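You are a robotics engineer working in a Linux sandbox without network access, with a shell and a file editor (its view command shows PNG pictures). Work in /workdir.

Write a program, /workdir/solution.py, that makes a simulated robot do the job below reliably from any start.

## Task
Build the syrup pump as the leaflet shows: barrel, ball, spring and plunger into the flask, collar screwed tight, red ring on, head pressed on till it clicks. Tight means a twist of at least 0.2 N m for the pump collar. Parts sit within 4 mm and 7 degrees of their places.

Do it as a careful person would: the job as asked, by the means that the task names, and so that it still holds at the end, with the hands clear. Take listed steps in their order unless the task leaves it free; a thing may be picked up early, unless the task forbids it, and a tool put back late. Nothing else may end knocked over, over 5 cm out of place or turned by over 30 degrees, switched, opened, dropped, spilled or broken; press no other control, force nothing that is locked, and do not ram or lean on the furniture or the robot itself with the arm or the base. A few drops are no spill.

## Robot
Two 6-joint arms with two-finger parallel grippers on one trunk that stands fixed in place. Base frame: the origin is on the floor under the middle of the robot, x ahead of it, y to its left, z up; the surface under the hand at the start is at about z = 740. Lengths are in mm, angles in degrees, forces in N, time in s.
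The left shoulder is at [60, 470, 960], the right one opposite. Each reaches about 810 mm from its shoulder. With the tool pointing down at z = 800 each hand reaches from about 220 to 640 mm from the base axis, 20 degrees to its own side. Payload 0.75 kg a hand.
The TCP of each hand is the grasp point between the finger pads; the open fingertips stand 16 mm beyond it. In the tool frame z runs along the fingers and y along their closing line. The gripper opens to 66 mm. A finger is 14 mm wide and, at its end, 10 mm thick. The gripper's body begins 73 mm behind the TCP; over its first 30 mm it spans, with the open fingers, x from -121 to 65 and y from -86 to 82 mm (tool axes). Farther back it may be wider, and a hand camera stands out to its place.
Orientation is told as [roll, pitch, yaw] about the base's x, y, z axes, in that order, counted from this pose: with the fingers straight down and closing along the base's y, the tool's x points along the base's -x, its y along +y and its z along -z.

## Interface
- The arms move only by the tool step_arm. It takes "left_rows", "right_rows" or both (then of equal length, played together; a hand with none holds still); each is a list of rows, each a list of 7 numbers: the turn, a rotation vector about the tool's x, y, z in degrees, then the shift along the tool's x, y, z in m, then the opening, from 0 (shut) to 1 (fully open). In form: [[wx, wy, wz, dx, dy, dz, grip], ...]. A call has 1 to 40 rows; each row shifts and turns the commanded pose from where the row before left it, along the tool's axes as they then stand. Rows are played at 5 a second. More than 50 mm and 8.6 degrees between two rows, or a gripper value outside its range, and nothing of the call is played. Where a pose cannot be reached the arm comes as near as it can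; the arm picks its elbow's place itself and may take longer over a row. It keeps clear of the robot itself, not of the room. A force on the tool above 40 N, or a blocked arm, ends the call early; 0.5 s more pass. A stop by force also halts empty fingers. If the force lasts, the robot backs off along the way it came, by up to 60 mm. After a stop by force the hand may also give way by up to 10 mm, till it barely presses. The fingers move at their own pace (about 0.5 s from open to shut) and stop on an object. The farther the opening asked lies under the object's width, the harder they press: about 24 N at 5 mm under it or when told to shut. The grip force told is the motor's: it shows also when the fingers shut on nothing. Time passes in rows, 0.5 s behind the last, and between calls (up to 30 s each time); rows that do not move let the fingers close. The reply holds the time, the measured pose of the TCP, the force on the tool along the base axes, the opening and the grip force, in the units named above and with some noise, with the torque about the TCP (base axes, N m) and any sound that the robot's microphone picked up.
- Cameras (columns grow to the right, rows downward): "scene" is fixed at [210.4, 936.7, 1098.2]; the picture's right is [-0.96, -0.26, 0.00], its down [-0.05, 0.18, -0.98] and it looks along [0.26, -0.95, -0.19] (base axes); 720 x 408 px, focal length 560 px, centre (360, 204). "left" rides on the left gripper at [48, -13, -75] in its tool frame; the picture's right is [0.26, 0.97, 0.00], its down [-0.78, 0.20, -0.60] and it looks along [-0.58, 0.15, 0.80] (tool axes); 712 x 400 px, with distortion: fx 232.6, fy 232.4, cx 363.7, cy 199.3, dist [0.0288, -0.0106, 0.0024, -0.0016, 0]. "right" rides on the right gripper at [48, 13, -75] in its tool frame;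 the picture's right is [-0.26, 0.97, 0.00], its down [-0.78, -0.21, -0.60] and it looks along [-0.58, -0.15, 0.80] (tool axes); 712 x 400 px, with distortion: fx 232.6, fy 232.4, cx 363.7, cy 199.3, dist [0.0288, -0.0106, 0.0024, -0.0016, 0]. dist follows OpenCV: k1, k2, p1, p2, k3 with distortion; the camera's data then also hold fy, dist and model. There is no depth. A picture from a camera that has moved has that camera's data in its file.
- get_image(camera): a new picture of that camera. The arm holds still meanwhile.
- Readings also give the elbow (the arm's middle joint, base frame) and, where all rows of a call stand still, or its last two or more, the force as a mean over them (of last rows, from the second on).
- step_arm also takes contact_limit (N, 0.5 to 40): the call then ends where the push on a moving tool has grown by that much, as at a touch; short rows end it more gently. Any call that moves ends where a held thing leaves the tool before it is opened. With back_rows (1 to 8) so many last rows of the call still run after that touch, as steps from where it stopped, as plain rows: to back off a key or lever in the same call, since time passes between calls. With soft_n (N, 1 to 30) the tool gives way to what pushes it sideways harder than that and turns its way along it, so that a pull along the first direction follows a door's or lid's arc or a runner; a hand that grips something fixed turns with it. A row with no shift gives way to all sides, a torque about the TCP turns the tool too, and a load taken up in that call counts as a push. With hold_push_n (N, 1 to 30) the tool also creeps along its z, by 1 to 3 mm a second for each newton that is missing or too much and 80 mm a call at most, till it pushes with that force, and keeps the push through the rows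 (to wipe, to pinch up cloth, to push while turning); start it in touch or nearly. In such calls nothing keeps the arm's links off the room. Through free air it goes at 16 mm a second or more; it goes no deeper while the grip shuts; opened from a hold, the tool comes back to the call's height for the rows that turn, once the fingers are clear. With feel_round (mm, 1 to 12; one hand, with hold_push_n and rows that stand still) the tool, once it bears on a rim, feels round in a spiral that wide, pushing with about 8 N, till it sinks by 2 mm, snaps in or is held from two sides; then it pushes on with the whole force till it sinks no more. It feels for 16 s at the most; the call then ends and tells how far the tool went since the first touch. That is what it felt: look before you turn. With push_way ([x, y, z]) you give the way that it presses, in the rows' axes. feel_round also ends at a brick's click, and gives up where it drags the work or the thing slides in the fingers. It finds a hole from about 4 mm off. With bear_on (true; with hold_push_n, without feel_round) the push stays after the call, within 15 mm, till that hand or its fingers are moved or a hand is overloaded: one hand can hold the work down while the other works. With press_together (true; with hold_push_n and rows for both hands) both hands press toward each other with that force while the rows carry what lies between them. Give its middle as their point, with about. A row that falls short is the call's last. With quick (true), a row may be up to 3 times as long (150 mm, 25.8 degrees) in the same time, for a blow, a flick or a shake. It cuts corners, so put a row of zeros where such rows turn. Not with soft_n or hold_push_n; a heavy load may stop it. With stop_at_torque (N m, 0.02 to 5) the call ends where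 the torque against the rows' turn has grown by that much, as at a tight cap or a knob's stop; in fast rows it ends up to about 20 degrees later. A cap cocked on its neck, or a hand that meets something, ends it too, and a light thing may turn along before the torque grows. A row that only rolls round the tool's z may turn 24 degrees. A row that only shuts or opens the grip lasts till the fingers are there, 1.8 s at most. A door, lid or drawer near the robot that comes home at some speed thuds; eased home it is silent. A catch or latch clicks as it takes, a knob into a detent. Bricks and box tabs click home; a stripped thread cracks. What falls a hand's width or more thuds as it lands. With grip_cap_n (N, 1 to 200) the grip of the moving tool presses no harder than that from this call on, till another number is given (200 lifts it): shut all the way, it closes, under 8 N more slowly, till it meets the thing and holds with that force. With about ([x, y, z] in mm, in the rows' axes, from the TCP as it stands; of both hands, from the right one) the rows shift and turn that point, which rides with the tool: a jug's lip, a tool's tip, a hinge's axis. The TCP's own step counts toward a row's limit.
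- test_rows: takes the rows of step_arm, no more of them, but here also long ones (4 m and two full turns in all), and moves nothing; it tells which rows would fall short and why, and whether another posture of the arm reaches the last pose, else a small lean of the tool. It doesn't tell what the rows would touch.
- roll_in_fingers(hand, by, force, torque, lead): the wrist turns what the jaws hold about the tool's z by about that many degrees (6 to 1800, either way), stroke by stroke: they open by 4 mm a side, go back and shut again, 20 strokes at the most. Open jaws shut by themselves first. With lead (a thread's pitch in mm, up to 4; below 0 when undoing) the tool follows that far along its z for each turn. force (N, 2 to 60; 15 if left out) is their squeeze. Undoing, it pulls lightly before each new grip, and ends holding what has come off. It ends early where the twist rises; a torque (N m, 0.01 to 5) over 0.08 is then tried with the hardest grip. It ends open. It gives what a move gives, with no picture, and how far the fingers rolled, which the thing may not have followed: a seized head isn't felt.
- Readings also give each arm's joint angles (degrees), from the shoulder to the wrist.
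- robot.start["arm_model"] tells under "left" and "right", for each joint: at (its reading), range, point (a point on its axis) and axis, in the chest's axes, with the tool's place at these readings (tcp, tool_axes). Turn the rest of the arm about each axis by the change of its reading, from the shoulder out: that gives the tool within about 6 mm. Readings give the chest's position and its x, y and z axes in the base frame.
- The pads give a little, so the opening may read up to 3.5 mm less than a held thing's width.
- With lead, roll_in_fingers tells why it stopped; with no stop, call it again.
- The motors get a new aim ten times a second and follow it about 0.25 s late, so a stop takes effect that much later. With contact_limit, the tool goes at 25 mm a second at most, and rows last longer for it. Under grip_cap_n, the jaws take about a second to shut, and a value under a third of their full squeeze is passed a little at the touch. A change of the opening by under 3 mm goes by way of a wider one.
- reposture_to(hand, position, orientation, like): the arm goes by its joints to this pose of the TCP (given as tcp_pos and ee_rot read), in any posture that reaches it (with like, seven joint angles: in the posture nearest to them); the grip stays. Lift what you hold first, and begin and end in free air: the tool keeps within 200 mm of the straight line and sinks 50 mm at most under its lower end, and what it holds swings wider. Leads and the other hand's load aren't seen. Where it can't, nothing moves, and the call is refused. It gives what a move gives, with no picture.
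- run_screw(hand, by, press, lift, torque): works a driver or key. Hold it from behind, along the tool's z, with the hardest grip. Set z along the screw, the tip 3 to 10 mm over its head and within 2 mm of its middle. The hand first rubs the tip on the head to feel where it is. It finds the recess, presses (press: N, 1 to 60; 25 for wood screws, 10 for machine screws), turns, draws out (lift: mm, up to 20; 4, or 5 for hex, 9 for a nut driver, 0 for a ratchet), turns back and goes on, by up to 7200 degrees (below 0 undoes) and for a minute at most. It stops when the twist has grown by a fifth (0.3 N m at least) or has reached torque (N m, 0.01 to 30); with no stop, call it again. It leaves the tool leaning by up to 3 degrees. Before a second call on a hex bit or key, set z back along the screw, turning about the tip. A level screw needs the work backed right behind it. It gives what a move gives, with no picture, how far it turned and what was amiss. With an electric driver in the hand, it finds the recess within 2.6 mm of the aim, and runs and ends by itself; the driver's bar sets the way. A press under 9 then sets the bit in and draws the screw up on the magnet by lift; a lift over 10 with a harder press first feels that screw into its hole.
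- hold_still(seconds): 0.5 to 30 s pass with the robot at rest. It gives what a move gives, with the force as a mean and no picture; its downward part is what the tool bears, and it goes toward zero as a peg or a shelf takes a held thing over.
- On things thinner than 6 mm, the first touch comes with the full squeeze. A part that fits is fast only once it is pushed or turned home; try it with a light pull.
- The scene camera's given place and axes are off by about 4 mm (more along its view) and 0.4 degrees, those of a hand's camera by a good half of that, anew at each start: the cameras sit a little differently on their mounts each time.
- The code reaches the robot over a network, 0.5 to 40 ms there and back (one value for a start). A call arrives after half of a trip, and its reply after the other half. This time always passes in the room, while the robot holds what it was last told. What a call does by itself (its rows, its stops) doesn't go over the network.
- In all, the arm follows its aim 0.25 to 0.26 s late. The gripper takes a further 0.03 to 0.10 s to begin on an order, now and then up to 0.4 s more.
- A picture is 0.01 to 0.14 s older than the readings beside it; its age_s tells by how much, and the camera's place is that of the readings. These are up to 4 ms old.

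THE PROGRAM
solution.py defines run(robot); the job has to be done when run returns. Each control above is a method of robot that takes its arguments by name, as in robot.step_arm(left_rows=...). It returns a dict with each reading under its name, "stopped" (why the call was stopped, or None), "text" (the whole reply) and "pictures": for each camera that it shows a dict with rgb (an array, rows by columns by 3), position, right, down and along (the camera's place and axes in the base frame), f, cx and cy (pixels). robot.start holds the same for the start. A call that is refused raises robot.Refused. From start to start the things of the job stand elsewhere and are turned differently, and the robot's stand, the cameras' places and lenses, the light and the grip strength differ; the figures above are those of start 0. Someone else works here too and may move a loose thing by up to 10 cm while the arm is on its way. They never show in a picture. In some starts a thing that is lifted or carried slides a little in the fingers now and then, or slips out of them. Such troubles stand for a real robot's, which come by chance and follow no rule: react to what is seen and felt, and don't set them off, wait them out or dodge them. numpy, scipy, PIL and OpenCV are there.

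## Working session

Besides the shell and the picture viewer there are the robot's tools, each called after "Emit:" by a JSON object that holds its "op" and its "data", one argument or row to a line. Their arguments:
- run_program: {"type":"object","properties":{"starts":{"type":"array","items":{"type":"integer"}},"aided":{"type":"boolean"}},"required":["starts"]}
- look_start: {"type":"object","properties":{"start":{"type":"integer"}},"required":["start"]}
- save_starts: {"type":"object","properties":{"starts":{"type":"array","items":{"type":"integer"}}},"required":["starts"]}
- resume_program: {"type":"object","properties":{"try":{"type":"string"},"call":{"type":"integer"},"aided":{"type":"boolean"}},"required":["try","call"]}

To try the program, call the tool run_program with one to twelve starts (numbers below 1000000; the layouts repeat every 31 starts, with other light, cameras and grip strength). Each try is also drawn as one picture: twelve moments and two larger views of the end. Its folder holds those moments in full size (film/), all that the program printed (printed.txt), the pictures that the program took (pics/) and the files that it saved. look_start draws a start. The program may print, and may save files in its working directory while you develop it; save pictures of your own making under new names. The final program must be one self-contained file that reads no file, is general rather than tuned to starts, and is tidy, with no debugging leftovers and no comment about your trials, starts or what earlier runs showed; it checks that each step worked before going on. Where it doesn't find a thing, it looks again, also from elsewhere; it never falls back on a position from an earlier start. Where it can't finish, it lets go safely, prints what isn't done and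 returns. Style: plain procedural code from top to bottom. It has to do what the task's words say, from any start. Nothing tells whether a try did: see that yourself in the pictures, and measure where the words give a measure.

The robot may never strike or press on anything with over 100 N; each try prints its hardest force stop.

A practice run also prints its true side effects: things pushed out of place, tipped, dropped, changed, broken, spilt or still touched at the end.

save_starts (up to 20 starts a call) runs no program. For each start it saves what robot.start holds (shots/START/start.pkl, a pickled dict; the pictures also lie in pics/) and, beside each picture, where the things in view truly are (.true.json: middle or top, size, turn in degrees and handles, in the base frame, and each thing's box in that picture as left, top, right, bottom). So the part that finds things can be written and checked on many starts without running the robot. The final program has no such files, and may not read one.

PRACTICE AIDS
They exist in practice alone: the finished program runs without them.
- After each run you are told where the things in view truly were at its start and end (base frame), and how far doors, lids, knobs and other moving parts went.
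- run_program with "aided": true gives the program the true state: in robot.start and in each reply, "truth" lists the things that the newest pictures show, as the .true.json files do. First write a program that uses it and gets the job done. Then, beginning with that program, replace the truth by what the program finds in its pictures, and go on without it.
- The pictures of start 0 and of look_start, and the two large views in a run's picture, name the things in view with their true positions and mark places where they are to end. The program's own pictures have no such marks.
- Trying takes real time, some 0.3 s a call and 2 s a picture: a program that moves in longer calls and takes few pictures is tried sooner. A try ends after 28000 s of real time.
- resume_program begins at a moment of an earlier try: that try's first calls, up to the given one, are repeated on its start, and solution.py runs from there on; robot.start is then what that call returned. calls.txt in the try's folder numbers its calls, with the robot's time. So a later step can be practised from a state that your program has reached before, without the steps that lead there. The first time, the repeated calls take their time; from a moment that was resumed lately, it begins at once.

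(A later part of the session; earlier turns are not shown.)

```bash
cd /workdir; cat src/55_travel.py src/60_grasp.py
```

```text
# ---------------------------------------------------------------- getting about

PARK = np.array([18.0, -12.0, 112.0, 0.0, 81.0, 18.0])
REST = np.array([0.0, -18.0, 106.0, 0.0, 92.0, 0.0])


def reachable(hand, pose, margin=0.0):
    """The readings for this pose, or None where the arm can't take it."""
    q = joints_for(hand, *pose)
    return q if joint_margin(q) > margin else None


def posture_cost(q):
    """Low for readings that are far from the joints' limits."""
    return max(14 - joint_margin(q), 0) / 6 + abs(q[3]) / 150 + abs(q[5]) / 150


def load_of(hand):
    """Points, in the tool's axes, on what the hand holds."""
    arm = STATE[hand]
    return surface_points(solids_of(arm["holds"], arm["in_hand"]), 12) if arm["holds"] else None


def is_clear(hand, path, width, solids, load=None, things=6.0, table=4.0):
    for q in path:
        if joint_margin(q) < -3:
            return False
        to_things, to_table = arm_gaps(hand, q, width, solids, load)
        if to_things < things or to_table < table:
            return False
    return True


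def plan_way(hand, start, goal, width, solids, load):
    """The stops of a move by the joints that keeps clear of everything, or None."""
    def leg(a, b, wide):
        path = joint_path(hand, a, b, 14)
        places = np.array([forward(hand, q)[0] for q in path])
        margins = np.min([0.3 * np.linalg.norm(places - place, axis=1) + gap for place, gap in ends], 0)
        return all(is_clear(hand, [q], width, solids, load, margin, margin)
                   for q, margin in zip(path, np.minimum(margins, wide)))

    def lifted(q, wide):
        place, axes = forward(hand, q)
        stops = [q + k * np.array([0, -1, bend, 0, 0, 0]) for bend in (0, 0.7, -0.7) for k in (3, 7, 13, 22, 34)]
        stops += [inverse(hand, place + length * way, axes) for length in (35, 80) for way in (UP, -axes[:, 2])]
        return [q] + [stop for stop in stops if leg(q, stop, wide)]

    ends = [(forward(hand, q)[0], min(*arm_gaps(hand, q, width, solids, load), 12) - 4) for q in (start, goal)]
    for wide in (22, 9) if ends[1][1] > -3 else ():
        if leg(start, goal, wide):
            return [goal]
        outs, backs = lifted(start, wide), lifted(goal, wide)
        for i, j in sorted(np.ndindex(len(outs), len(backs)),
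                           key=lambda pair: abs(outs[pair[0]] - start).sum() + abs(backs[pair[1]] - goal).sum()):
            if leg(outs[i], backs[j], wide):
                return [outs[i]] * (i > 0) + [backs[j]] + [goal] * (j > 0)
    return None


def travel(hand, goal):
    """Takes the arm through free air to these readings."""
    arm = STATE[hand]
    if arm["rows"] > 70:
        renew_command(hand)
    stops = plan_way(hand, arm["q"], goal, arm["width"], standing_solids(), load_of(hand))
    if stops is None:
        raise Trouble(f"the {hand} arm finds no clear way")
    legs = zip([arm["q"]] + stops, stops)
    stopped = follow(hand, [q for a, b in legs for q in joint_path(hand, a, b, 25 if arm["holds"] else 35)])
    if not stopped and abs(arm["q"] - goal).max() > 4.5:
        lose_command(hand)
        stopped = "it fell short"
    if stopped:
        raise Trouble(f"the {hand} arm was stopped on its way: {stopped}")


def park(hand):
    if abs(STATE[hand]["q"] - PARK).max() > 3:
        travel(hand, PARK)


def way_out(hand, tool, width, solids, load=None):
    """The straight shift that best takes the hand from this pose into free air, after the room it has on the way."""
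    level = unit(np.cross(UP, tool[1][:, 1]))
    ways = [UP, -tool[1][:, 2]] + [unit(rise * UP + side * level) for rise in (2, 0.8, 0.2) for side in (-1, 1)]
    found = []
    for rank, way in enumerate(ways):
        room = 4.0
        for length in range(7, 100, 7):
            q = reachable(hand, moved(tool, length * way), -1)
            if q is None:
                break
            gap = min(arm_gaps(hand, q, width, solids, load))
            room = min(room, gap)
            if length > 30 and gap > 12:
                found.append((room - 0.05 * rank, length * way))
                break
        if found and found[-1][0] > 3.5:
            break
    return best_of(found)[0] if found else (-1.0, 15 * UP)


def back_off(hand):
    """Takes the hand straight out from among the things."""
    arm, tool = STATE[hand], tool_pose(hand)
    solids, load = standing_solids(), load_of(hand)
    if min(arm_gaps(hand, arm["q"], arm["width"], solids, load)) < 12:
        move_straight(hand, moved(tool, way_out(hand, tool, arm["width"], solids, load)[1]), 5)


def reach_in(hand, tool, width):
    """Brings the open fingers straight in to this pose."""
    arm = STATE[hand]
    shift = way_out(hand, tool, width, standing_solids())[1]
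    if arm["grip"] > width:
        set_grip(hand, width)
    travel(hand, joints_for(hand, *moved(tool, shift)))
    if arm["grip"] < width:
        set_grip(hand, width)
    move_straight(hand, moved(tool, 9 * unit(shift)), 5)
    if settle(hand, moved(tool, 9 * unit(shift)), level=1.5, height=4, tries=4)[2] > -6:
        move_straight(hand, tool, 2)
        miss = settle(hand, tool, level=1.5, height=1.8)
        tips = floor_distance(carry(tool_pose(hand), hand_points(hand, width)[0])).min()
        if np.hypot(*miss[:2]) < 3.5 and abs(miss[2]) < (6.5 if tips < 5 else 4.5):
            return
    raise Trouble(f"something is in the way of the {hand} hand")


def two_looks(hand, tool, solids, blockers):
    """Two views of the solids from near this pose of the tool, as full and as far apart as can be."""
    arm, blank = STATE[hand], blank_view(hand)
    middle = np.mean([carry(pose, (0, 0, profile[:, 1].max())) for profile, pose in solids], 0)
    stands = []
    for shift in np.vstack([radius * circle(12) + lift * UP for radius, lift in ((38, 0), (34, 24), (16, 10), (45, 60))]):
        q = reachable(hand, moved(tool, shift), 1)
        if q is not None and is_clear(hand, [q], arm["width"], standing_solids(), load_of(hand), 8, 8):
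            view = dict(blank, pose=camera_pose(hand, q))
            stands.append((len(edges_seen(view, solids, blockers)[0]), q, view["pose"][0] - middle))
    if not stands:
        raise Trouble(f"the {hand} hand has no room to look")
    most = best_of(stands)[0][0] + 1
    pairs = [((min(a[0], b[0]) + 0.3 * (a[0] + b[0])) / most + angle_between(a[2], b[2]) / 35, a[1], b[1])
             for a in stands for b in stands]
    views = []
    for q in sorted(best_of(pairs)[0][1:], key=lambda q: -forward(hand, q)[0][2]):
        travel(hand, q)
        views.append(look(hand))
    return views


def look_from(hand, eye, target):
    """A view of the target with the camera at eye, or None if the arm can't get there."""
    arm, blank = STATE[hand], blank_view(hand)
    camera, options = blank["pose"][0], []
    for angle in range(0, 360, 15):
        for tilt in (-35, -20, 0, 20, 40):
            axes = about_z(angle) @ about_y(180 - tilt)
            way = unit(target - eye) @ axes
            aside = angle_between(way, (0, 0, 55) - camera)
            q = reachable(hand, (eye - axes @ camera, axes), 2) if aside < 22 else None
            cone = carry((camera + 200 * way, frame_on(way)), 22 * circle(6))
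            if q is not None and sample(blank["free"], project(blank, cone)).min() > 0.99:
                options.append((aside / 10 + posture_cost(q) + abs(q - arm["q"]).max() / 100, q))
    for _, q in cheapest_first(options):
        if is_clear(hand, [q], arm["width"], standing_solids(), load_of(hand), 12, 12) \
                and plan_way(hand, arm["q"], q, arm["width"], standing_solids(), load_of(hand)):
            travel(hand, q)
            return look(hand)
    return None


# ---------------------------------------------------------------- choosing grips

# Where on its axis a part may be pinched: the height, its width there and what speaks against it.
PINCHES = {"barrel": ((108, 23.5, 0), (122, 23.5, 0.5), (88, 23.5, 1), (48, 8, 3), (25, 8, 5), (9, 8, 8)),
           "ball": ((6, 12, 0),), "spring": ((22, 15.2, 0), (8, 15.2, 0.3), (15, 15.2, 1.5)),
           "plunger": ((60, 10, 0), (42, 10, 2)), "collar": ((10, 43, 0),), "ring": ((6.5, 22, 0),),
           "head": ((22, 32, 0), (5, 22, 2))}
PAD = np.array([3.0, 0.0, 9.0])

# Heights of a part's lower end over the flask's foot: where it belongs, where it first meets the pump,
# and the span in which it may be let go.
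SEAT = {"barrel": 15, "ball": 86, "spring": 99, "plunger": 129, "collar": 136, "ring": 156.3, "head": 190}
ENTRY = {"barrel": 150, "ball": 153, "spring": 153, "plunger": 153, "collar": 203.3, "ring": 203.3, "head": 203.3}
LET_GO = {"barrel": (25, 71), "ball": (151, 161), "spring": (135, 145), "plunger": (131, 141), "collar": (143, 145),
          "ring": (159, 189), "head": (194, 198)}
UNFASTENED = {"collar": 8, "head": 6}

# The ways to set a part down: which of its own directions points down, and what speaks against it.
SET_DOWN = {"barrel": [((1, 0, -0.065), 0)], "ball": [((0, 0, -1), 0)], "spring": [((0, 0, -1), 0), ((1, 0, 0), 10)],
            "plunger": [((0, 0, -1), 0), ((1, 0, 0.055), 5)], "collar": [((0, 0, -1), 0), ((1, 0, 0), 7)],
            "ring": [((0, 0, -1), 0), ((1, 0, 0), 7)],
            "head": [((0, 0, -1), 0), ((0.2, 0.96, -0.2), 6), ((0.2, -0.96, -0.2), 6), ((0, 1, 0.12), 9), ((0, -1, 0.12), 9),
                     ((-0.7, 0.7, -0.25), 12), ((-0.7, -0.7, -0.25), 12), ((0, 0, 1), 25)]}
BOTH_REACH = np.array([345.0, 20.0, 0.0])


def resting(name, down, angle):
    """The part's pose with its middle over the origin, lying on a floor at height zero."""
    axes = about_z(angle) @ frame_on(-np.array(down, float)).T
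    place = -HEIGHT[name] / 2 * axes[:, 2]
    return np.r_[place[:2], -(SURFACE[name] @ axes[2]).min()], axes


def on_pump(height, angle=0.0):
    return STATE["things"]["flask"][0] + height * UP, about_z(angle)


def is_over_pump(place):
    return np.linalg.norm((place - on_pump(0)[0])[:2]) < 12


def pump_solids(but=()):
    """The flask and what shows of the parts already on it."""
    return [solid for name in ["flask"] + STATE["built"] if name in STATE["things"] and name not in but
            for solid in solids_of(name, STATE["things"][name])]


def unchecked_solids():
    """The part that has been let go on the pump and is still to be looked at."""
    return [solid for name in STATE["unchecked"] for solid in solids_of(name, STATE["things"][name])]


def in_front_of(name):
    """What may hide a part; of the pump, also the dark inside of the barrel."""
    bore = [rod(on_pump(90)[0], on_pump(151)[0], 9)] if "barrel" in STATE["built"] else []
    return standing_solids(but=(name,)) + bore


def tool_for(pose, in_hand):
    """The tool's pose that gives the held part this pose."""
    axes = pose[1] @ in_hand[1].T
    return pose[0] - axes @ in_hand[0], axes


def lean_of(in_hand):
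    """The angle from the fingers to the held part's axis: 0 as when taken from straight above,
    more than 0 with the camera on the upper side."""
    axis = in_hand[1][:, 2]
    return np.degrees(np.arctan2(axis[0], -axis[2]))


def lean_cost(name, lean):
    """What speaks against this lean: the hand's camera can't tell how deep in the fingers a crosswise spring sits."""
    return (name != "barrel") * abs(lean) / 25 + (name == "spring") * max(abs(lean - 15) - 38, 0) / 4


def ways_held(name, in_hand):
    """The poses in the hand that come to the same for this part; a round part's x points away from the hand."""
    if name == "head":
        return [in_hand]
    ways, axis = [], in_hand[1][:, 2]
    if name == "ball":
        uprights = [about_y(-lean) @ -UP for lean in (0, -12, 12, -24, 24)]
    else:
        uprights = [axis, -axis] if name in ("spring", "ring") else [axis]
    for z in uprights:
        x = unit(np.cross([0, 1, 0], z))
        x = x if x[2] >= 0 else -x
        ways.append((middle_of(name, in_hand) - HEIGHT[name] / 2 * z, np.column_stack([x, np.cross(z, x), z])))
    return ways


def let_go_height(name, in_hand, width):
    """How low the part can be brought before the fingers come too near the pump; None if that is too high."""
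    points, radii = (np.concatenate(part) for part in zip(*[hand_points("left", width + more) for more in (0, 12)]))
    for height in np.arange(LET_GO[name][0], LET_GO[name][1] + 1, 2):
        if gap_to(pump_solids(), carry(tool_for(on_pump(height), in_hand), points), radii, 3) > 1.8:
            return height
    return None


def way_onto_pump(name, in_hand, width, margin):
    """How the left hand best brings the part on: (cost, pose in the hand, heading, height to let go), or None."""
    options = []
    for way in ways_held(name, in_hand):
        height = let_go_height(name, way, width) if -52 < lean_of(way) < 125 else None
        for angle in range(0, 360, 15) if height else ():
            path = [reachable("left", tool_for(on_pump(z, angle), way), margin) for z in (height, ENTRY[name] + 16)]
            if path[0] is not None and path[1] is not None and abs(path[0] - path[1]).max() < 60:
                options.append((max(map(posture_cost, path)) + lean_cost(name, lean_of(way)), way, angle, height, path))
    others = standing_solids(but=["flask", name] + STATE["built"])
    for *plan, path in cheapest_first(options)[:20]:
        if is_clear("left", path, width + 12, others, None, 2 + margin, 2 + margin) \
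                and is_clear("left", path, width + 12, pump_solids(), None, 1, 1):
            return plan
    return None


def ways_down(name, in_hand):
    """The ways to set the held part down, each as (cost, pose in the hand, which of its directions points down)."""
    ways = []
    for way in ways_held(name, in_hand):
        for down, cost in SET_DOWN[name]:
            tool = tool_for(resting(name, down, 0), way)
            tilt, points = angle_between(tool[1][:, 2], -UP), carry(tool, hand_points("left", 40)[0])
            if tilt < 56 and points[:, 2].min() > -4 and points[2 * len(FINGER_POINTS):, 2].min() > 5:
                ways.append((cost + tilt / 15 + 6 * abs(tool[1][2, 1]), way, down))
    return ways


def grip_options(hand, name, pose, pinch):
    """Tool poses within reach that would pinch the part across its axis, each after its cost."""
    height, width, against = pinch
    axis, centre = pose[1][:, 2], carry(pose, (0, 0, height))
    level = unit(np.cross(UP, axis) + 1e-6 * heading(bearing(centre - shoulder(hand)) + 90))
    tips = np.vstack([on_finger(FINGER_POINTS[:18], width + 9, side) for side in (-1, 1)])
    options = []
    for around in range(0, 360, 10 if abs(axis[2]) > 0.5 else 4):
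        across = turn(around * axis) @ level
        if abs(across[2]) > 0.65:
            continue
        down = unit(across[2] * across - UP)
        for tilt in range(-60, 61, 5):
            along = turn(tilt * across) @ down
            axes = np.column_stack([np.cross(across, along), across, along])
            place = centre - axes @ PAD
            short = max(1.5 - floor_distance(carry((place, axes), tips)).min(), 0) / -along[2]
            q = reachable(hand, (place - short * along, axes)) if short < 4.6 + width / 9 else None
            if q is not None:
                cost = against + abs(tilt) / 12 + 8 * abs(across[2]) + short / 3 + posture_cost(q)
                options.append((cost, (place - short * along, axes)))
    return options


def grip_gap(hand, name, pose, tool, width, opening):
    """The room that a grip, and the way straight in to it, leave to other things; 0 if it can't be done."""
    others, own = standing_solids(but=(name,)), solids_of(name, pose)

    def room(stops):
        least = np.inf
        for shift, apart in stops:
            q = reachable(hand, moved(tool, shift), -1)
            if q is None:
                return 0
            to_things, to_table = arm_gaps(hand, q, apart, others)
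            points, radii = arm_points(hand, q, apart)
            least = min(least, to_things, 2 * (floor_distance(points) - radii)[2 * len(FINGER_POINTS):].min(),
                        past_board_edge(points[points[:, 2] < BOARD_Z + 1]).min(initial=30))
            if least < 1.5 or to_table < 1 or gap_to(own, points, radii, 4) < min((apart - width) / 2 - 1, 2):
                return 0
        return least

    at_part = room([(0, opening), (0, width)])
    return at_part and min(at_part, max(room([(length * way, opening) for length in (12, 24, 40)])
                                        for way in (UP, -tool[1][:, 2])))


def cost_onward(hand, name, in_hand, width, detour):
    """What it still takes to get a part held like this onto the pump; detour is the cost of setting it down first."""
    plan = way_onto_pump(name, in_hand, width, 5) if hand == "left" else None
    return plan[0] if plan else detour + min([way[0] for way in ways_down(name, in_hand)], default=np.inf)


def choose_grip(name, pose, detour, like=None):
    """The best grip on the part, or None. With like, an earlier choice, one near to that is preferred."""
    options = []
    for hand in HANDS if detour < np.inf else ("left",):
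        for pinch in PINCHES[name]:
            for cost, tool in grip_options(hand, name, pose, pinch):
                if like:
                    cost += 2 * (hand != like["hand"]) + min(np.linalg.norm(turn_of(tool[1].T @ like["tool"][1])) / 12, 2)
                options.append((cost + (detour if hand == "right" else 0), cost, hand, tool, pinch))
    best, onward = {"cost": np.inf}, {}
    for least, cost, hand, tool, (height, width, _) in cheapest_first(options):
        if least >= best["cost"]:
            break
        in_hand = relative(tool, pose)
        key = hand, height, round(lean_of(in_hand) / 5), round(in_hand[1][1, 0] * 4) * (name == "head")
        if key not in onward:
            onward[key] = cost_onward(hand, name, in_hand, width, detour)
        for opening, narrow in ((width + 9, 2), (min(width + 16, FULL_OPEN), 0)):
            gap = grip_gap(hand, name, pose, tool, width, opening) if cost + onward[key] < best["cost"] else 0
            if not gap:
                break
            total = cost + onward[key] + narrow + max(14 - gap, 0) / 2.5 + 2 * max(4 - gap, 0)
            if total < best["cost"]:
                best = {"cost": total, "hand": hand, "tool": tool, "pinch": (height, width), "opening": opening, "gap": gap}
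    return best if best["cost"] < np.inf else None


def along_with(name):
    """The names of the things that move when this one does."""
    names = ["flask"] + STATE["built"] + STATE["unchecked"] if name == "flask" else [name]
    return [name for name in names if name in STATE["things"]]


def shift_thing(name, shift):
    for other in along_with(name):
        STATE["things"][other] = moved(STATE["things"][other], shift)


def push_from(name, shift):
    """The hand and the tool's pose from which shut fingertips can best give the thing this shift, or None."""
    things, way, options = STATE["things"], unit(shift), []
    own = [solid for other in along_with(name) for solid in solids_of(other, things[other])]
    centre = carry(things[name], (0, 0, PINCHES[name][0][0] if name in PINCHES else 0))
    leans = [(0, 0)] + [(tilt, aside) for tilt in (14, 28, 42, 56) for aside in (0, 40, -40, 75, -75, 110, -110)]
    for hand, (tilt, aside), angle in [(hand, lean, angle) for hand in HANDS for lean in leans for angle in range(0, 360, 30)]:
        axes = about_z(bearing(centre - shoulder(hand)) + aside) @ about_y(180 - tilt) @ about_z(angle)
        points = hand_points(hand, 0)[0] @ axes.T
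        place = np.r_[centre[:2], floor_under(centre) + (15 if name == "flask" else 3)] - points[points[:, 2].argmin()]
        q = reachable(hand, (place, axes))
        if q is not None:
            options.append((tilt / 15 + posture_cost(q) + 2 * abs(way @ axes[:, 1]), hand, place, axes, points))
    for _, hand, place, axes, points in cheapest_first(options):
        tips = points[:, 2] < points[:, 2].min() + 20
        while gap_to(own, place + points[tips]) < 7:
            place = place - 3 * way
        path = [reachable(hand, (place + share * (shift + 7 * way), axes)) for share in (0, 0.33, 0.67, 1)]
        if gap_to(own, place + points) > 6.9 and all(q is not None for q in path) \
                and is_clear(hand, path, 0, standing_solids(but=along_with(name)), None, 3, 2) \
                and way_out(hand, (place, axes), 0, standing_solids())[0] > 2:
            return hand, (place, axes)
    return None


def choose_shove(name, detour):
    """How to free a part that can't be gripped: what to shove, its shift, the hand and the tool's first pose."""
    for shoved, length in ((name, 30), (name, 55), ("flask", 30), ("flask", 45), (name, 80)):
        points, options = carry(STATE["things"][shoved], SURFACE[shoved][::10]), []
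        for shift in length * circle(12):
            swept = np.vstack([points + share * shift for share in (0.33, 0.67, 1)])
            free = min(gap_to(standing_solids(but=along_with(shoved)), swept), leaflet_distance(swept).min(),
                       floor_distance(swept).min() + 2) > 0
            push = free and overhang(swept).max() < max(overhang(points).max(), -10) and push_from(shoved, shift)
            shift_thing(shoved, shift)
            grip = push and choose_grip(name, STATE["things"][name], detour)
            shift_thing(shoved, -shift)
            if grip:
                options.append((grip["cost"], shoved, shift, *push))
        if options:
            return cheapest_first(options)[0][1:]
    raise Trouble(f"there is no way to get at the {name}")


def free_spots():
    """Places on the table and the board with room round them, each after its cost."""
    spots = shifts_within((105, 180, 0), 15) + [max(sure_corner()[0], 240) + 135, BOTH_REACH[1], 0]
    spots[:, 2] = floor_under(spots)
    room = np.min([distance_to(solid, spots + 5 * UP) for solid in standing_solids()], 0)
    costs = np.linalg.norm((spots - BOTH_REACH)[:, :2], axis=1) / 50 + np.maximum(75 - room, 0) / 12
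    return cheapest_first([(cost, spot) for cost, spot in zip(costs, spots) if abs(past_board_edge(spot)) > 18])


def choose_place(hand):
    """Where the hand best sets its part down for the left hand to take: (the part's pose, its pose in the hand)."""
    arm = STATE[hand]
    name, width, spots, options = arm["holds"], arm["pinch"][1], free_spots()[:180], []
    for cost, way, down in ways_down(name, arm["in_hand"]):
        for angle in range(0, 360, 20):
            rest = resting(name, down, angle)
            for more, spot in spots:
                q = reachable(hand, tool_for(moved(rest, spot), way), 2)
                if q is not None:
                    options.append((cost + more + posture_cost(q), moved(rest, spot), way, down))
    found = []
    for cost, pose, way, down in cheapest_first(options):
        if found and cost + 3 > cheapest_first(found)[0][0]:
            break
        tried = [other for _, other, _, side in found if side == down]
        alike = any(np.linalg.norm(pose[0] - other[0]) < 40 and np.trace(pose[1].T @ other[1]) > 2 for other in tried)
        if alike or len(tried) > 8:
            continue
        points, tool = carry(pose, SURFACE[name][::20]), tool_for(pose, way)
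        edge = past_board_edge(points)
        if (edge.max() < -5 or edge.min() > 12) and overhang(points).max() < -8 and gap_to(standing_solids(), points) > 20 \
                and grip_gap(hand, name, moved(pose, 5 * UP), moved(tool, 5 * UP), width, width + 12) > 6:
            grip = choose_grip(name, pose, np.inf)
            found.append((cost + (grip["cost"] if grip else 30), pose, way, down))
    if not found:
        raise Trouble(f"there is no place to set the {name} down")
    return cheapest_first(found)[0][1:3]
```

```bash
cd /workdir; cat src/65_find.py src/66_search.py
```

```text
# ---------------------------------------------------------------- finding things

SEARCH_CENTRE, SEARCH_REACH = np.array([485.0, -10.0, 0.0]), np.array([275.0, 440.0, 0.0])
CELL = 2.0

# The ways in which a part may lie: which of its own directions points down, and how many headings are tried.
RESTS = {"barrel": [((1, 0, -0.065), 48)], "ball": [((0, 0, -1), 1)],
         "spring": [((0, 0, -1), 1), ((1, 0, 0), 15)], "plunger": [((1, 0, 0.055), 36)],
         "collar": [((0, 0, -1), 1), ((0, 0, 1), 1), ((1, 0, 0), 9)], "ring": [((0, 0, -1), 1), ((1, 0, 0), 9)],
         "head": [((0, 0, -1), 24), ((0, 0, 1), 24), ((0.2, 0.96, -0.2), 24), ((0.2, -0.96, -0.2), 24)]}
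LIKELY = 0.22


def on_sheet(across, up):
    return np.multiply.outer(across, [0, 1, 0]) + np.multiply.outer(up, LEAFLET_SLOPE)


def find_leaflet(views):
    """Finds the leaflet by its drawing of the pump from above, and its heading by its ruled lines."""
    x, y, _ = circle(20).T
    round_about = np.vstack([on_sheet(-y, x)] * 2)
    middle = on_sheet(-100, 56)
    disc = np.vstack([on_sheet(radius * x, radius * y) for radius in (31, 13.5)])
    spot, shifts = np.array([620, 90, TABLE_Z + middle[2]]), shifts_within((180, 330, 0), 3)
    scores = np.concatenate([agreement(views, lambda view: (spot + disc, round_about), some, 2)
                             for some in np.array_split(shifts, 20)])
    if scores.max() < 0.22:
        return None
    across, up = np.meshgrid(np.arange(-190, 200, 10), [7, 16, 103, 190, 277, 308])
    points = np.vstack([disc + middle, on_sheet(across.ravel(), up.ravel())])
    tangents = np.vstack([round_about, on_sheet(np.ones(up.size), np.zeros(up.size))])
    spot, shifts, tries = spot + shifts[scores.argmax()], shifts_within((6, 6, 0), 2), []
    for angle in np.arange(-20, 21):
        pose = spot - about_z(angle) @ middle, about_z(angle)
        scores = agreement(views, lambda view: (carry(pose, points), tangents @ pose[1].T), shifts, 2)
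        tries.append((scores.max(), moved(pose, shifts[scores.argmax()])))
    return best_of(tries)[0][1]


def upright_places(name, views, centre, reach):
    """The few places at which the pictures best show the edges of this thing standing upright."""
    found = []
    for tile in shifts_within(reach + 40, 80) + [*centre[:2], TABLE_Z]:
        score, shift = best_shift(views, solids_of(name, (tile, np.eye(3))), shifts_within((40, 40, 0), 5), 3.5)
        found.append((score, tile + shift))
    return [place for _, place in best_of(found, 6)]


def find_flask(views, centre, reach):
    """The place at which the pictures show the flask, or None."""
    tries = []
    for place in upright_places("flask", views, centre, reach):
        score, shift = best_shift(views, solids_of("flask", (place, np.eye(3))), shifts_within((9, 9, 0), 1.5), 1.2)
        tries.append((score, place + shift))
    score, place = best_of(tries)[0]
    return place if score > 0.2 else None


def open_to_table(view, name):
    """1 where neither the fingers, the leaflet's drawings nor things other than this part are in the way."""
    mask = np.ones_like(free_of_fingers(view))
    sheet = on_sheet(*(grid.ravel() for grid in np.meshgrid(np.linspace(-210, 210, 9), np.linspace(22, 308, 7))))
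    blot_out(mask, view, carry(STATE["leaflet"], sheet), view["pose"])
    blot_out_solids(mask, view, standing_solids(but=(name,)), view["pose"])
    return free_of_fingers(view) * (cv2.erode(mask, np.ones((9, 9))) if name == "spring" else mask)


def seen_from_above(name, views, picture_of, grid, share=0.5):
    """What the pictures agree on at each point of the grid, and how many of them show it."""
    values, count = [], 0
    for view in views:
        pixels = project(view, grid)
        shown = sample(open_to_table(view, name), pixels) > 0.99
        values.append(np.where(shown[..., None], sample(picture_of(view), pixels).reshape(grid.shape[:-1] + (-1,)), 99))
        count = count + shown
    values = np.array(values)
    values.sort(0)
    rank = np.maximum(count - 1, 0)[None, ..., None] * share
    fused = sum(np.take_along_axis(values, near(rank).astype(int), 0)[0] for near in (np.floor, np.ceil)) / 2
    return np.where(count[..., None] > 0, fused, 1).astype(np.float32), count


def fine_pattern(view):
    """How strongly each spot of the picture is patterned in two directions."""
    across, down = (slope.mean(2) for slope in slopes_of(view))
    xx, yy, xy = (blur(product, 2.5) for product in (across * across, down * down, across * down))
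    return np.sqrt(np.maximum((xx + yy) / 2 - np.hypot((xx - yy) / 2, xy), 0))


def clues(name, views, grid):
    """From 0 to 1, how much each point of the grid looks like this part."""
    taken = (leaflet_distance(grid.reshape(-1, 3)) < 0).reshape(grid.shape[:2]).astype(np.uint8)
    for solid in standing_solids(but=(name,)):
        fill_hull(taken, (surface_points([solid], 4) - grid[0, 0])[:, 1::-1] / CELL, 1)
    if name == "spring":
        pattern, count = seen_from_above(name, views, fine_pattern, grid, 0.4)
        clue, taken = 1.6 * pattern[..., 0] / (pattern[..., 0] + 0.012) - 0.3, cv2.dilate(taken, np.ones((5, 5)))
    else:
        colours, count = seen_from_above(name, views, whitened, grid)
        red, green, blue = np.moveaxis(colours, -1, 0)
        if name == "ring":
            clue = ((red - green) / (red + green + 0.1) - 0.15) / 0.2
        elif name == "ball":
            clue = ((blue - red) / (blue + red + 0.1) - 0.2) / 0.2
        elif name in ("collar", "head"):
            clue = (0.42 - colours.max(-1)) / 0.12
        else:
            disc = cv2.getStructuringElement(cv2.MORPH_ELLIPSE, (17, 17))
            lighter = np.min([cv2.morphologyEx(blur(red + lift * (past_board_edge(grid) < 0), 0.8), cv2.MORPH_TOPHAT, disc)
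                              for lift in (0, 0.38)], 0)
            clue = 1.4 * lighter / (lighter + 0.1) - 0.1
    return (np.clip(clue, 0, 1) * np.minimum(count / min(len(views), 2), 1) * (taken == 0)).astype(np.float32)


def footprint(name, pose):
    """A filter that answers to the part's shape from above."""
    cells = np.round(carry(pose, SURFACE[name])[:, :2] / CELL).astype(int)
    half = abs(cells).max() + 6
    inside = np.zeros((2 * half + 1,) * 2, np.uint8)
    inside[tuple((cells + half).T)] = 1
    rim = cv2.dilate(inside, np.ones((11, 11))) - cv2.dilate(inside, np.ones((5, 5)))
    return (inside / inside.sum() - 0.6 * rim / rim.sum()).astype(np.float32)


def rests_of(name):
    return [resting(name, down, 360 * k / count) for down, count in RESTS[name] for k in range(count)]


def is_ruled_out(name, pose):
    """Whether two close looks have already missed the part at this place."""
    return sum(other == name and np.linalg.norm(place - middle_of(name, pose)) < 20 for other, place in STATE["ruled_out"]) > 1


def candidates(name, views, centre, reach):
    """Poses at which the part may lie, each after how well it answers to the clues."""
    grid = (shifts_within(reach, CELL) + [*centre[:2], 0]).reshape(2 * int(reach[0] / CELL) + 1, -1, 3)
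    grid[..., 2] = floor_under(grid)
    found, maps = [], {}
    for pose in rests_of(name):
        height = 5 * round(middle_of(name, pose)[2] / 5)
        if height not in maps:
            maps[height] = clues(name, views, grid + height * UP)
        answer = cv2.filter2D(maps[height], -1, footprint(name, pose), borderType=cv2.BORDER_CONSTANT)
        answer[grid[..., 0] < sure_corner()[0] - 45] = -1
        apart = int(HEIGHT[name] / 6) + 6
        for _ in range(4):
            i, j = np.unravel_index(answer.argmax(), answer.shape)
            found.append((float(answer[i, j]), moved(pose, grid[i, j])))
            answer[max(i - apart, 0):i + apart + 1, max(j - apart, 0):j + apart + 1] = -1
    kept = []
    for answer, pose in best_of(found, 400):
        alike = sum(np.linalg.norm(other[0] - pose[0]) < 25 and other[1][2] @ pose[1][2] > 0.9 for _, other in kept)
        if answer > 0.15 and alike < 2 and len(kept) < 60 and not is_ruled_out(name, pose):
            kept.append((answer, pose))
    if name == "plunger":
        kept += [(0.6, (np.r_[place[:2], floor_under(place)], np.eye(3)))
                 for place in upright_places(name, views, centre, reach)]
    return kept


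def variations(name, pose):
    """Other ways in which the part may lie at the same place."""
    middle = middle_of(name, pose)
    poses = [moved(rest, np.r_[middle[:2], floor_under(middle)]) for rest in rests_of(name)]
    if abs(past_board_edge(middle)) < 25 and name not in ("ball", "spring"):
        poses += [nudged(pose, np.r_[0, 0, 0, tilt * heading(angle)], HEIGHT[name] / 2)
                  for tilt in ((5,) if name == "barrel" else (18, 36)) for angle in range(0, 360, 45)]
    return poses


def clearest(name, pose, views, count=6):
    """The views that show most of the part."""
    points = carry(pose, SURFACE[name][::len(SURFACE[name]) // 40])
    shown = [sample(free_of_fingers(view), project(view, points)).sum() / np.linalg.norm(view["pose"][0] - pose[0])
             * (1 - 0.9 * hidden_by(solids_of("flask", STATE["things"]["flask"])[0], points, view["pose"][0]).mean())
             for view in views]
    return [views[k] for k in np.argsort(shown)[::-1][:count] if shown[k] > 0]


def likeness(name, pose, views, blockers):
    """How well the pictures bear out the part at this pose; over LIKELY they do."""
    score = best_shift(views, solids_of(name, pose), np.zeros((1, 3)), 1.2, blockers)[0]
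    return 1.4 * score if name == "spring" else score


def along_coils(pose, views):
    """The pose of a spring that is seen from the side, slid along its axis to where the pictures are finely patterned."""
    heights, slides = np.arange(-45.0, 46), np.arange(-16, 17)
    scores = -0.12 * len(views) * abs(slides)
    for view in views:
        pixels = project(view, carry(pose, np.outer(heights + 15, UP)))
        pattern = sample(fine_pattern(view), pixels)
        slant = np.radians(angle_between(pose[1][:, 2], view["pose"][0] - middle_of("spring", pose)))
        covered = abs(heights - slides[:, None]) < 17 + 7.6 / max(abs(np.tan(slant)), 0.5)
        scores = scores + covered @ ((pattern / (pattern + 0.012) - 0.37) * sample(free_of_fingers(view), pixels))
    return moved(pose, slides[scores.argmax()] * pose[1][:, 2])


def refine(name, pose, views):
    """Fits a loose part to the pictures. Returns its likeness and its pose."""
    blockers = in_front_of(name)
    if name == "spring":
        pose = along_coils(pose, views) if abs(pose[1][2, 2]) < 0.5 else pose
        pose = moved(pose, best_shift(views, solids_of(name, pose), shifts_within((2, 2, 1), 1), 1.2, blockers)[1])
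        spread, reaches = [1, 1, 1, 0.5, 0.5, 6], (2, 1.5)
    else:
        spread, reaches = [5, 5, 3] + [0.01 if name == "ball" else 12] * 3, (4, 3, 3, 2, 1.5)
    x, _, _ = fit_pose(views, lambda x: solids_of(name, nudged(pose, x, HEIGHT[name] / 2)), spread, reaches, None, blockers, 0.6)
    pose = nudged(pose, x, HEIGHT[name] / 2)
    return likeness(name, pose, views, blockers), pose


def best_fit(name, guesses, views, slack=6, sigma=2):
    """Tries guesses (credit, pose) against the pictures. Returns the best as (likeness + credit, credit, pose)."""
    blockers, tried = standing_solids(but=(name,)), []
    for credit, pose in guesses:
        chosen = clearest(name, pose, views)
        if chosen and gap_to(blockers[len(HOLDERS):], middle_of(name, pose)[None]) > 2:
            score, shift = best_shift(chosen, solids_of(name, pose), shifts_within((slack, slack, 2), 2), sigma, blockers)
            tried.append((score + credit, credit, moved(pose, shift), chosen))
    fits = [(-1, 0, None)]
    for _, credit, pose, chosen in best_of(tried, 4):
        score, pose = refine(name, pose, chosen)
        fits.append((score + credit, credit, pose))
    return best_of(fits)[0]


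def find_part(name, views, centre, reach):
    """The pose at which the pictures show this part, or None."""
    guesses = [(0.3 * answer, pose) for answer, pose in candidates(name, views, centre, reach)]
    score, credit, pose = best_fit(name, guesses, views)
    if pose is not None:
        others = best_fit(name, [(credit, other) for other in variations(name, pose)], views, 8)
        score, credit, pose = best_of([(score, credit, pose), others])[0]
    return pose if score > (0.26 if name == "spring" else 0.38) else None


# ---------------------------------------------------------------- looking round

LOOKOUTS = {"left": [[70, -3, 121, -42, 52, 99], [55, 32, 59, 8, 95, 40], [63, 36, 50, 0, 80, 60],
                     [54, 45, 39, -15, 71, 28], [42, 3, 110, 43, 49, -58], [2, 6, 107, 46, 63, -73],
                     [22, -2, 105, 8, 71, -84], [40, 5, 106, -27, 45, -24]],
            "right": [[60, -25, 134, -40, 62, 18], [36, 16, 91, 17, 52, 76], [57, 33, 63, -24, 82, 91],
                      [57, 51, 31, -25, 78, 61], [46, 41, 37, 3, 98, 7], [42, 29, 67, -16, 106, -69],
                      [25, 6, 109, 52, 41, -45], [22, 4, 107, 31, 39, -20]]}
OTHER_LOOKOUTS = ([7, -9, 0, 0, 0, 0], [-7, -9, 0, 0, 0, 0])
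LABEL_ARC = 91


def tour(hand, offset):
    """Views of the table from the hand's lookouts, with this offset to the joints."""
    arm, views = STATE[hand], []
    if not arm["holds"]:
        set_grip(hand, 0)
    for q in np.add(LOOKOUTS[hand], offset, dtype=float):
        if is_clear(hand, [q], arm["width"], standing_solids(), load_of(hand), 15, 15):
            travel(hand, q)
            views.append(look(hand))
    return views


def survey(offset):
    views = []
    for hand in HANDS:
        park(OTHER[hand])
        views += tour(hand, offset)
    park("right")
    return views


def views_round(place, radius, height):
    """Views of a place from those sides that the nearer arm can reach."""
    hand = min(HANDS, key=lambda hand: np.linalg.norm(place - shoulder(hand)))
    park(OTHER[hand])
    set_grip(hand, FULL_OPEN)
    inward = bearing(shoulder(hand) - place)
    views = [look_from(hand, place + radius * heading(inward + angle) + height * UP, place)
             for angle in (-150, -95, -35, 35, 95, 150)]
    return [view for view in views if view]


def on_floor(name, pose):
    """The pose made upright if it nearly is, and set on the floor if it is near to it."""
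    axis = pose[1][:, 2]
    upright = UP if axis[2] > 0 else -UP
    if angle_between(axis, upright) < 7:
        pose = nudged(pose, np.r_[0, 0, 0, np.degrees(np.cross(axis, upright))], HEIGHT[name] / 2)
    gap = floor_distance(carry(pose, SURFACE[name])).min()
    return moved(pose, -gap * UP) if gap < 20 else pose


def first_look():
    """Calibrates arms and cameras, and finds the board, the leaflet, the flask and the parts."""
    views, open_fingers = [], {hand: [make_view(hand, STATE[hand]["first picture"])] for hand in HANDS}
    for hand in HANDS:
        park(hand)
        renew_command(hand)
    for hand in HANDS:
        views += tour(hand, 0)
        for width in (30, FULL_OPEN):
            set_grip(hand, width)
            open_fingers[hand].append(look(hand))
        calibrate_mount(hand, open_fingers[hand])
        park(hand)
    for offset in (None,) + OTHER_LOOKOUTS:
        views += survey(offset) if offset else []
        if calibrate_joints(views):
            STATE["leaflet"], flask = find_leaflet(views), find_flask(views, SEARCH_CENTRE, SEARCH_REACH)
            if STATE["leaflet"] is not None and flask is not None:
                break
    else:
        raise Hopeless("the board, the leaflet or the flask is not to be seen")
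    STATE["things"]["flask"] = flask, np.eye(3)
    for name in ("ring", "ball", "collar", "head", "barrel", "plunger", "spring"):
        pose = find_part(name, views, SEARCH_CENTRE, SEARCH_REACH)
        if pose is not None:
            STATE["things"][name] = on_floor(name, pose)


def search(name):
    """Looks for a part round the place where it was last, then all over the table, then behind the flask."""
    near = np.array([135.0, 135.0, 0.0])
    for where in ("last place", 0, "flask", *OTHER_LOOKOUTS):
        if where == "last place" and name not in STATE["last place"]:
            continue
        if where in ("last place", "flask"):
            centre = STATE["last place"][name] if where == "last place" else STATE["things"]["flask"][0]
            centre = np.r_[centre[:2], TABLE_Z]
            views, reach = views_round(centre, 120, 250), near
        else:
            views, centre, reach = survey(where), SEARCH_CENTRE, SEARCH_REACH + [30, 60, 0]
        pose = find_part(name, views, centre, reach) if views else None
        if pose is not None:
            STATE["things"][name] = on_floor(name, pose)
            return
    raise Hopeless(f"the {name} is not to be found")


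def lose_sight_of(name, place):
    STATE["things"].pop(name, None)
    STATE["last place"][name] = place


def sight_part(name, views):
    """Fits a loose part and its neighbours to close views. Returns the part's pose as these views have it."""
    things = STATE["things"]
    guesses = [(0.03, things[name])] + [(0, pose) for pose in variations(name, things[name])]
    score, credit, pose = best_fit(name, guesses, views, 14, 3.5)
    if score - credit < LIKELY:
        STATE["ruled_out"].append((name, middle_of(name, things[name])))
        lose_sight_of(name, middle_of(name, things[name]))
        raise Trouble(f"the {name} is not where it was")
    things[name] = on_floor(name, pose)
    for other in set(things) - {name, "flask", *STATE["built"]}:
        if gap_to(solids_of(other, things[other]), carry(pose, SURFACE[name][::20]), 0, 50) < 50:
            score, _, fitted = best_fit(other, [(0, things[other])], views, 6, 3.5)
            if score > 1.5 * LIKELY:
                things[other] = on_floor(other, fitted)
    if gap_to(pump_solids(), carry(pose, SURFACE[name][::20]), 0, 50) < 50:
        score, shift = best_shift(views, pump_solids(), shifts_within((6, 6, 0), 1), 2, toll=0.005)
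        if score > LIKELY:
            shift_thing("flask", shift)
    return moved(things[name], (middle_of(name, pose) - middle_of(name, things[name])) * [1, 1, name != "spring"])


def sight_load(hand, views):
    """Fits the held part's pose in the hand to these views."""
    arm = STATE[hand]
    name, height = arm["holds"], arm["pinch"][0]
    own = [{**{key: view[key] for key in ("hand", "rgb", "width", "lens")}, "pose": camera_in_tool(hand), "load": [],
            "white": table_colour(view)} for view in views]
    start, slack, spread, leans = arm["in_hand"], (10, 0, 10), [1.5, 0.7, 1.5, 1, 3, 1], range(-54, 55, 3)
    if name == "ball":
        slack, spread, leans = (5, 0, 0), [1.5, 0.7, 0.01, 0.01, 0.01, 0.01], [0]
    elif name == "spring":
        spread, leans = [0.2, 0.2, 0.01, 0.01, 0.01, 0.01], [0]
        if abs(start[1][2, 2]) < 0.5:
            start, slack = along_coils(start, own), (3, 0, 0)
    tries = []
    for lean in leans:
        pose = nudged(start, [0, 0, 0, 0, lean, 0], height)
        score, shift = best_shift(own, solids_of(name, pose), shifts_within(slack, 1), 2.5, toll=0.006)
        tries.append((score - (0.002 if name == "barrel" else 0.005) * abs(lean), moved(pose, shift)))
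    pose = best_of(tries)[0][1]
    x = fit_pose(own, lambda x: solids_of(name, nudged(pose, x, height)), spread, (4, 3, 2, 1.5), looseness=0.1)[0]
    arm["in_hand"] = nudged(pose, x, height)
    for view in views:
        view["load"] = solids_of(name, arm["in_hand"])
        del view["free"]
    return likeness(name, arm["in_hand"], own, ())


def sight_pump(views):
    """Moves the pump to where these views show its top, and finds how its stem leans. Returns whether they show it."""
    things, loose = STATE["things"], unchecked_solids()
    shift = best_shift(views, pump_solids(), shifts_within((14, 14, 4), 2), 3.5, loose, 0.002)[1]
    top = [(profile, moved(pose, shift)) for profile, pose in pump_solids(but=("flask",)) or pump_solids()]
    hiding = [(profile, moved(pose, shift)) for profile, pose in loose + pump_solids()[:bool(STATE["built"])]]
    x = fit_pose(views, lambda x: [(profile, moved(pose, x)) for profile, pose in top], [2, 2, 2], (5, 3, 2, 1.5, 1.5),
                 None, hiding, 0.1)[0]
    if best_shift(views, [(profile, moved(pose, x)) for profile, pose in top], np.zeros((1, 3)), 1.2, hiding)[0] < 0.16:
        return False
    shift_thing("flask", shift + x)
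    if "plunger" in STATE["built"] and "head" not in things.keys() & {*STATE["built"], *STATE["unchecked"]}:
        stem = things["plunger"]
        x = fit_pose(views, lambda x: solids_of("plunger", nudged(stem, np.r_[x, 0], 0)), [0.5, 0.5, 1, 2, 2],
                     (4, 3, 2, 1.5), None, in_front_of("plunger"), 0.1)[0]
        things["plunger"] = nudged(stem, np.r_[x, 0], 0)
    return True


def misses_pump(view):
    """Whether the view ought to show the pump and doesn't."""
    return len(edges_seen(view, pump_solids(), unchecked_solids(), 5)[0]) > 35 \
        and best_shift([view], pump_solids(), shifts_within((8, 8, 0), 2), 2.5, unchecked_solids())[0] < 0.11


def seek_pump():
    """Looks for the flask all over the table; if it has been moved, the step in hand has to begin anew."""
    STATE["label"] = None
    for offset in OTHER_LOOKOUTS:
        place = find_flask(survey(offset), SEARCH_CENTRE, SEARCH_REACH + [30, 60, 0])
        if place is not None:
            shift = place - STATE["things"]["flask"][0]
            shift_thing("flask", shift)
            if np.linalg.norm(shift) > 12:
                raise Trouble("the flask was not where it had been")
            return
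    raise Hopeless("the flask is not to be found")


def look_at_pump(tool):
    """Has two looks at the pump from near this pose of the left hand; seeks the pump anew if it isn't there."""
    things = STATE["things"]
    wanted = [name for name in STATE["built"] + STATE["unchecked"] if name in things] or ["flask"]
    views = two_looks("left", tool, [solid for name in wanted for solid in solids_of(name, things[name])],
                      standing_solids(but=wanted))
    if STATE["left"]["holds"]:
        sight_load("left", views)
    if not sight_pump(views) or misses_pump(views[-1]):
        seek_pump()
        raise Trouble("the pump could not be made out")
    return views


def sight_on_pump(name, views):
    """Fits a part that should be on the pump. Returns whether the views show it, and its pose."""
    def fits(heights, reach):
        tries = []
        for guess in [on_pump(height, angle) for height in heights for angle in range(0, 360, 10 if name == "head" else 360)]:
            score, shift = best_shift(views, solids_of(name, guess), shifts_within(reach, 1.5), 3, in_front_of(name), 0.002)
            tries.append((score, moved(guess, shift)))
        return [refine(name, pose, views) for _, pose in best_of(tries, 2)]

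    higher = np.arange(150 if name == "spring" else SEAT[name] + 9, ENTRY[name] + 12, 24)
    seated = [] if name == "spring" else fits([SEAT[name], SEAT[name] + UNFASTENED.get(name, 1)], (3, 3, 2))
    score, pose = best_of([(1.2 * score, pose) for score, pose in seated] + fits(higher, (3, 3, 12)))[0]
    return score > 1.1 * LIKELY, pose


def bore_colours(view):
    """In a view straight down the barrel, whether its middle is blue, and how light it is at the least round that."""
    barrel = solids_of("barrel", STATE["things"]["barrel"])
    shift = best_shift([view], barrel, shifts_within((4, 4, 0), 0.25), 1.2, in_front_of("barrel"))[1]
    rings = carry(moved(on_pump(90), shift), np.linspace(0.5, 9.5, 19)[:, None, None] * circle(36))
    red, _, blue = np.moveaxis(sample(blur(whitened(view), 0.5), project(view, rings)), -1, 0)
    grey = red[14:][(blue[14:] < 1.3 * red[14:] + 0.02) & (red[14:] > 0)]
    return blue[3:9].mean() > 1.3 * red[3:9].mean() + 0.005, np.percentile(grey, 15) if len(grey) else 0


def is_in_bore(name):
    """Looks down the barrel: the ball shows blue, and the spring's coils hide the dark floor round the ball."""
    mouth = on_pump(ENTRY[name])[0]
    for view in filter(None, (look_from("left", mouth + height * UP, mouth) for height in (110, 135, 160))):
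        blue, floor = bore_colours(view)
        if name == "ball":
            STATE["bare floor"] = floor
        if blue and (name == "ball" or floor > (1.25 if STATE["slipped"] else 1.03) * STATE["bare floor"]):
            return True
    return False


def label_votes(view):
    """For each heading round the flask, how much this view speaks for (above 0) or against the label's brown band."""
    flask = STATE["things"]["flask"]
    flask = moved(flask, best_shift([view], solids_of("flask", flask), shifts_within((6, 6, 0), 0.5), 1.5, toll=0.004)[1])
    points = carry(flask, 47.5 * circle(360) + np.arange(68, 90, 3)[:, None, None] * UP)
    pixels = project(view, points)
    red, _, blue = np.moveaxis(sample(blur(whitened(view), 0.7), pixels), -1, 0)
    brown = np.clip((((red - blue) / (red + blue + 0.05)).max(0) - 0.09) / 0.05, -1, 1)
    facing = (unit(view["pose"][0] - points[3]) * circle(360)).sum(1)
    return brown * np.maximum(facing - facing.max() / 4, 0) * (sample(free_of_fingers(view), pixels) > 0.99).all(0)


def find_label():
    """The heading of the flask's label."""
    middle = on_pump(78)[0]
    set_grip("left", FULL_OPEN)
    votes, side = np.zeros(360), bearing(shoulder("left") - middle)
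    for _ in range(7):
        eyes = [middle + radius * heading(side + aside) + height * UP
                for aside in (0, 20, -20, 40, -40, 60, -60, 85, -85) for radius, height in ((170, 150), (130, 170), (100, 190))]
        view = next(filter(None, (look_from("left", eye, middle) for eye in eyes)), None)
        if view:
            votes += label_votes(view)
        within = LABEL_ARC * ndimage.uniform_filter1d(votes, LABEL_ARC, mode="wrap")
        label = (within + 0.01 * ndimage.gaussian_filter1d(within, 30, mode="wrap")).argmax()
        if within[label] > 5 and abs(wrap(label - side)) < 15:
            return label
        side = label
    raise Trouble("the label is not to be seen")
```

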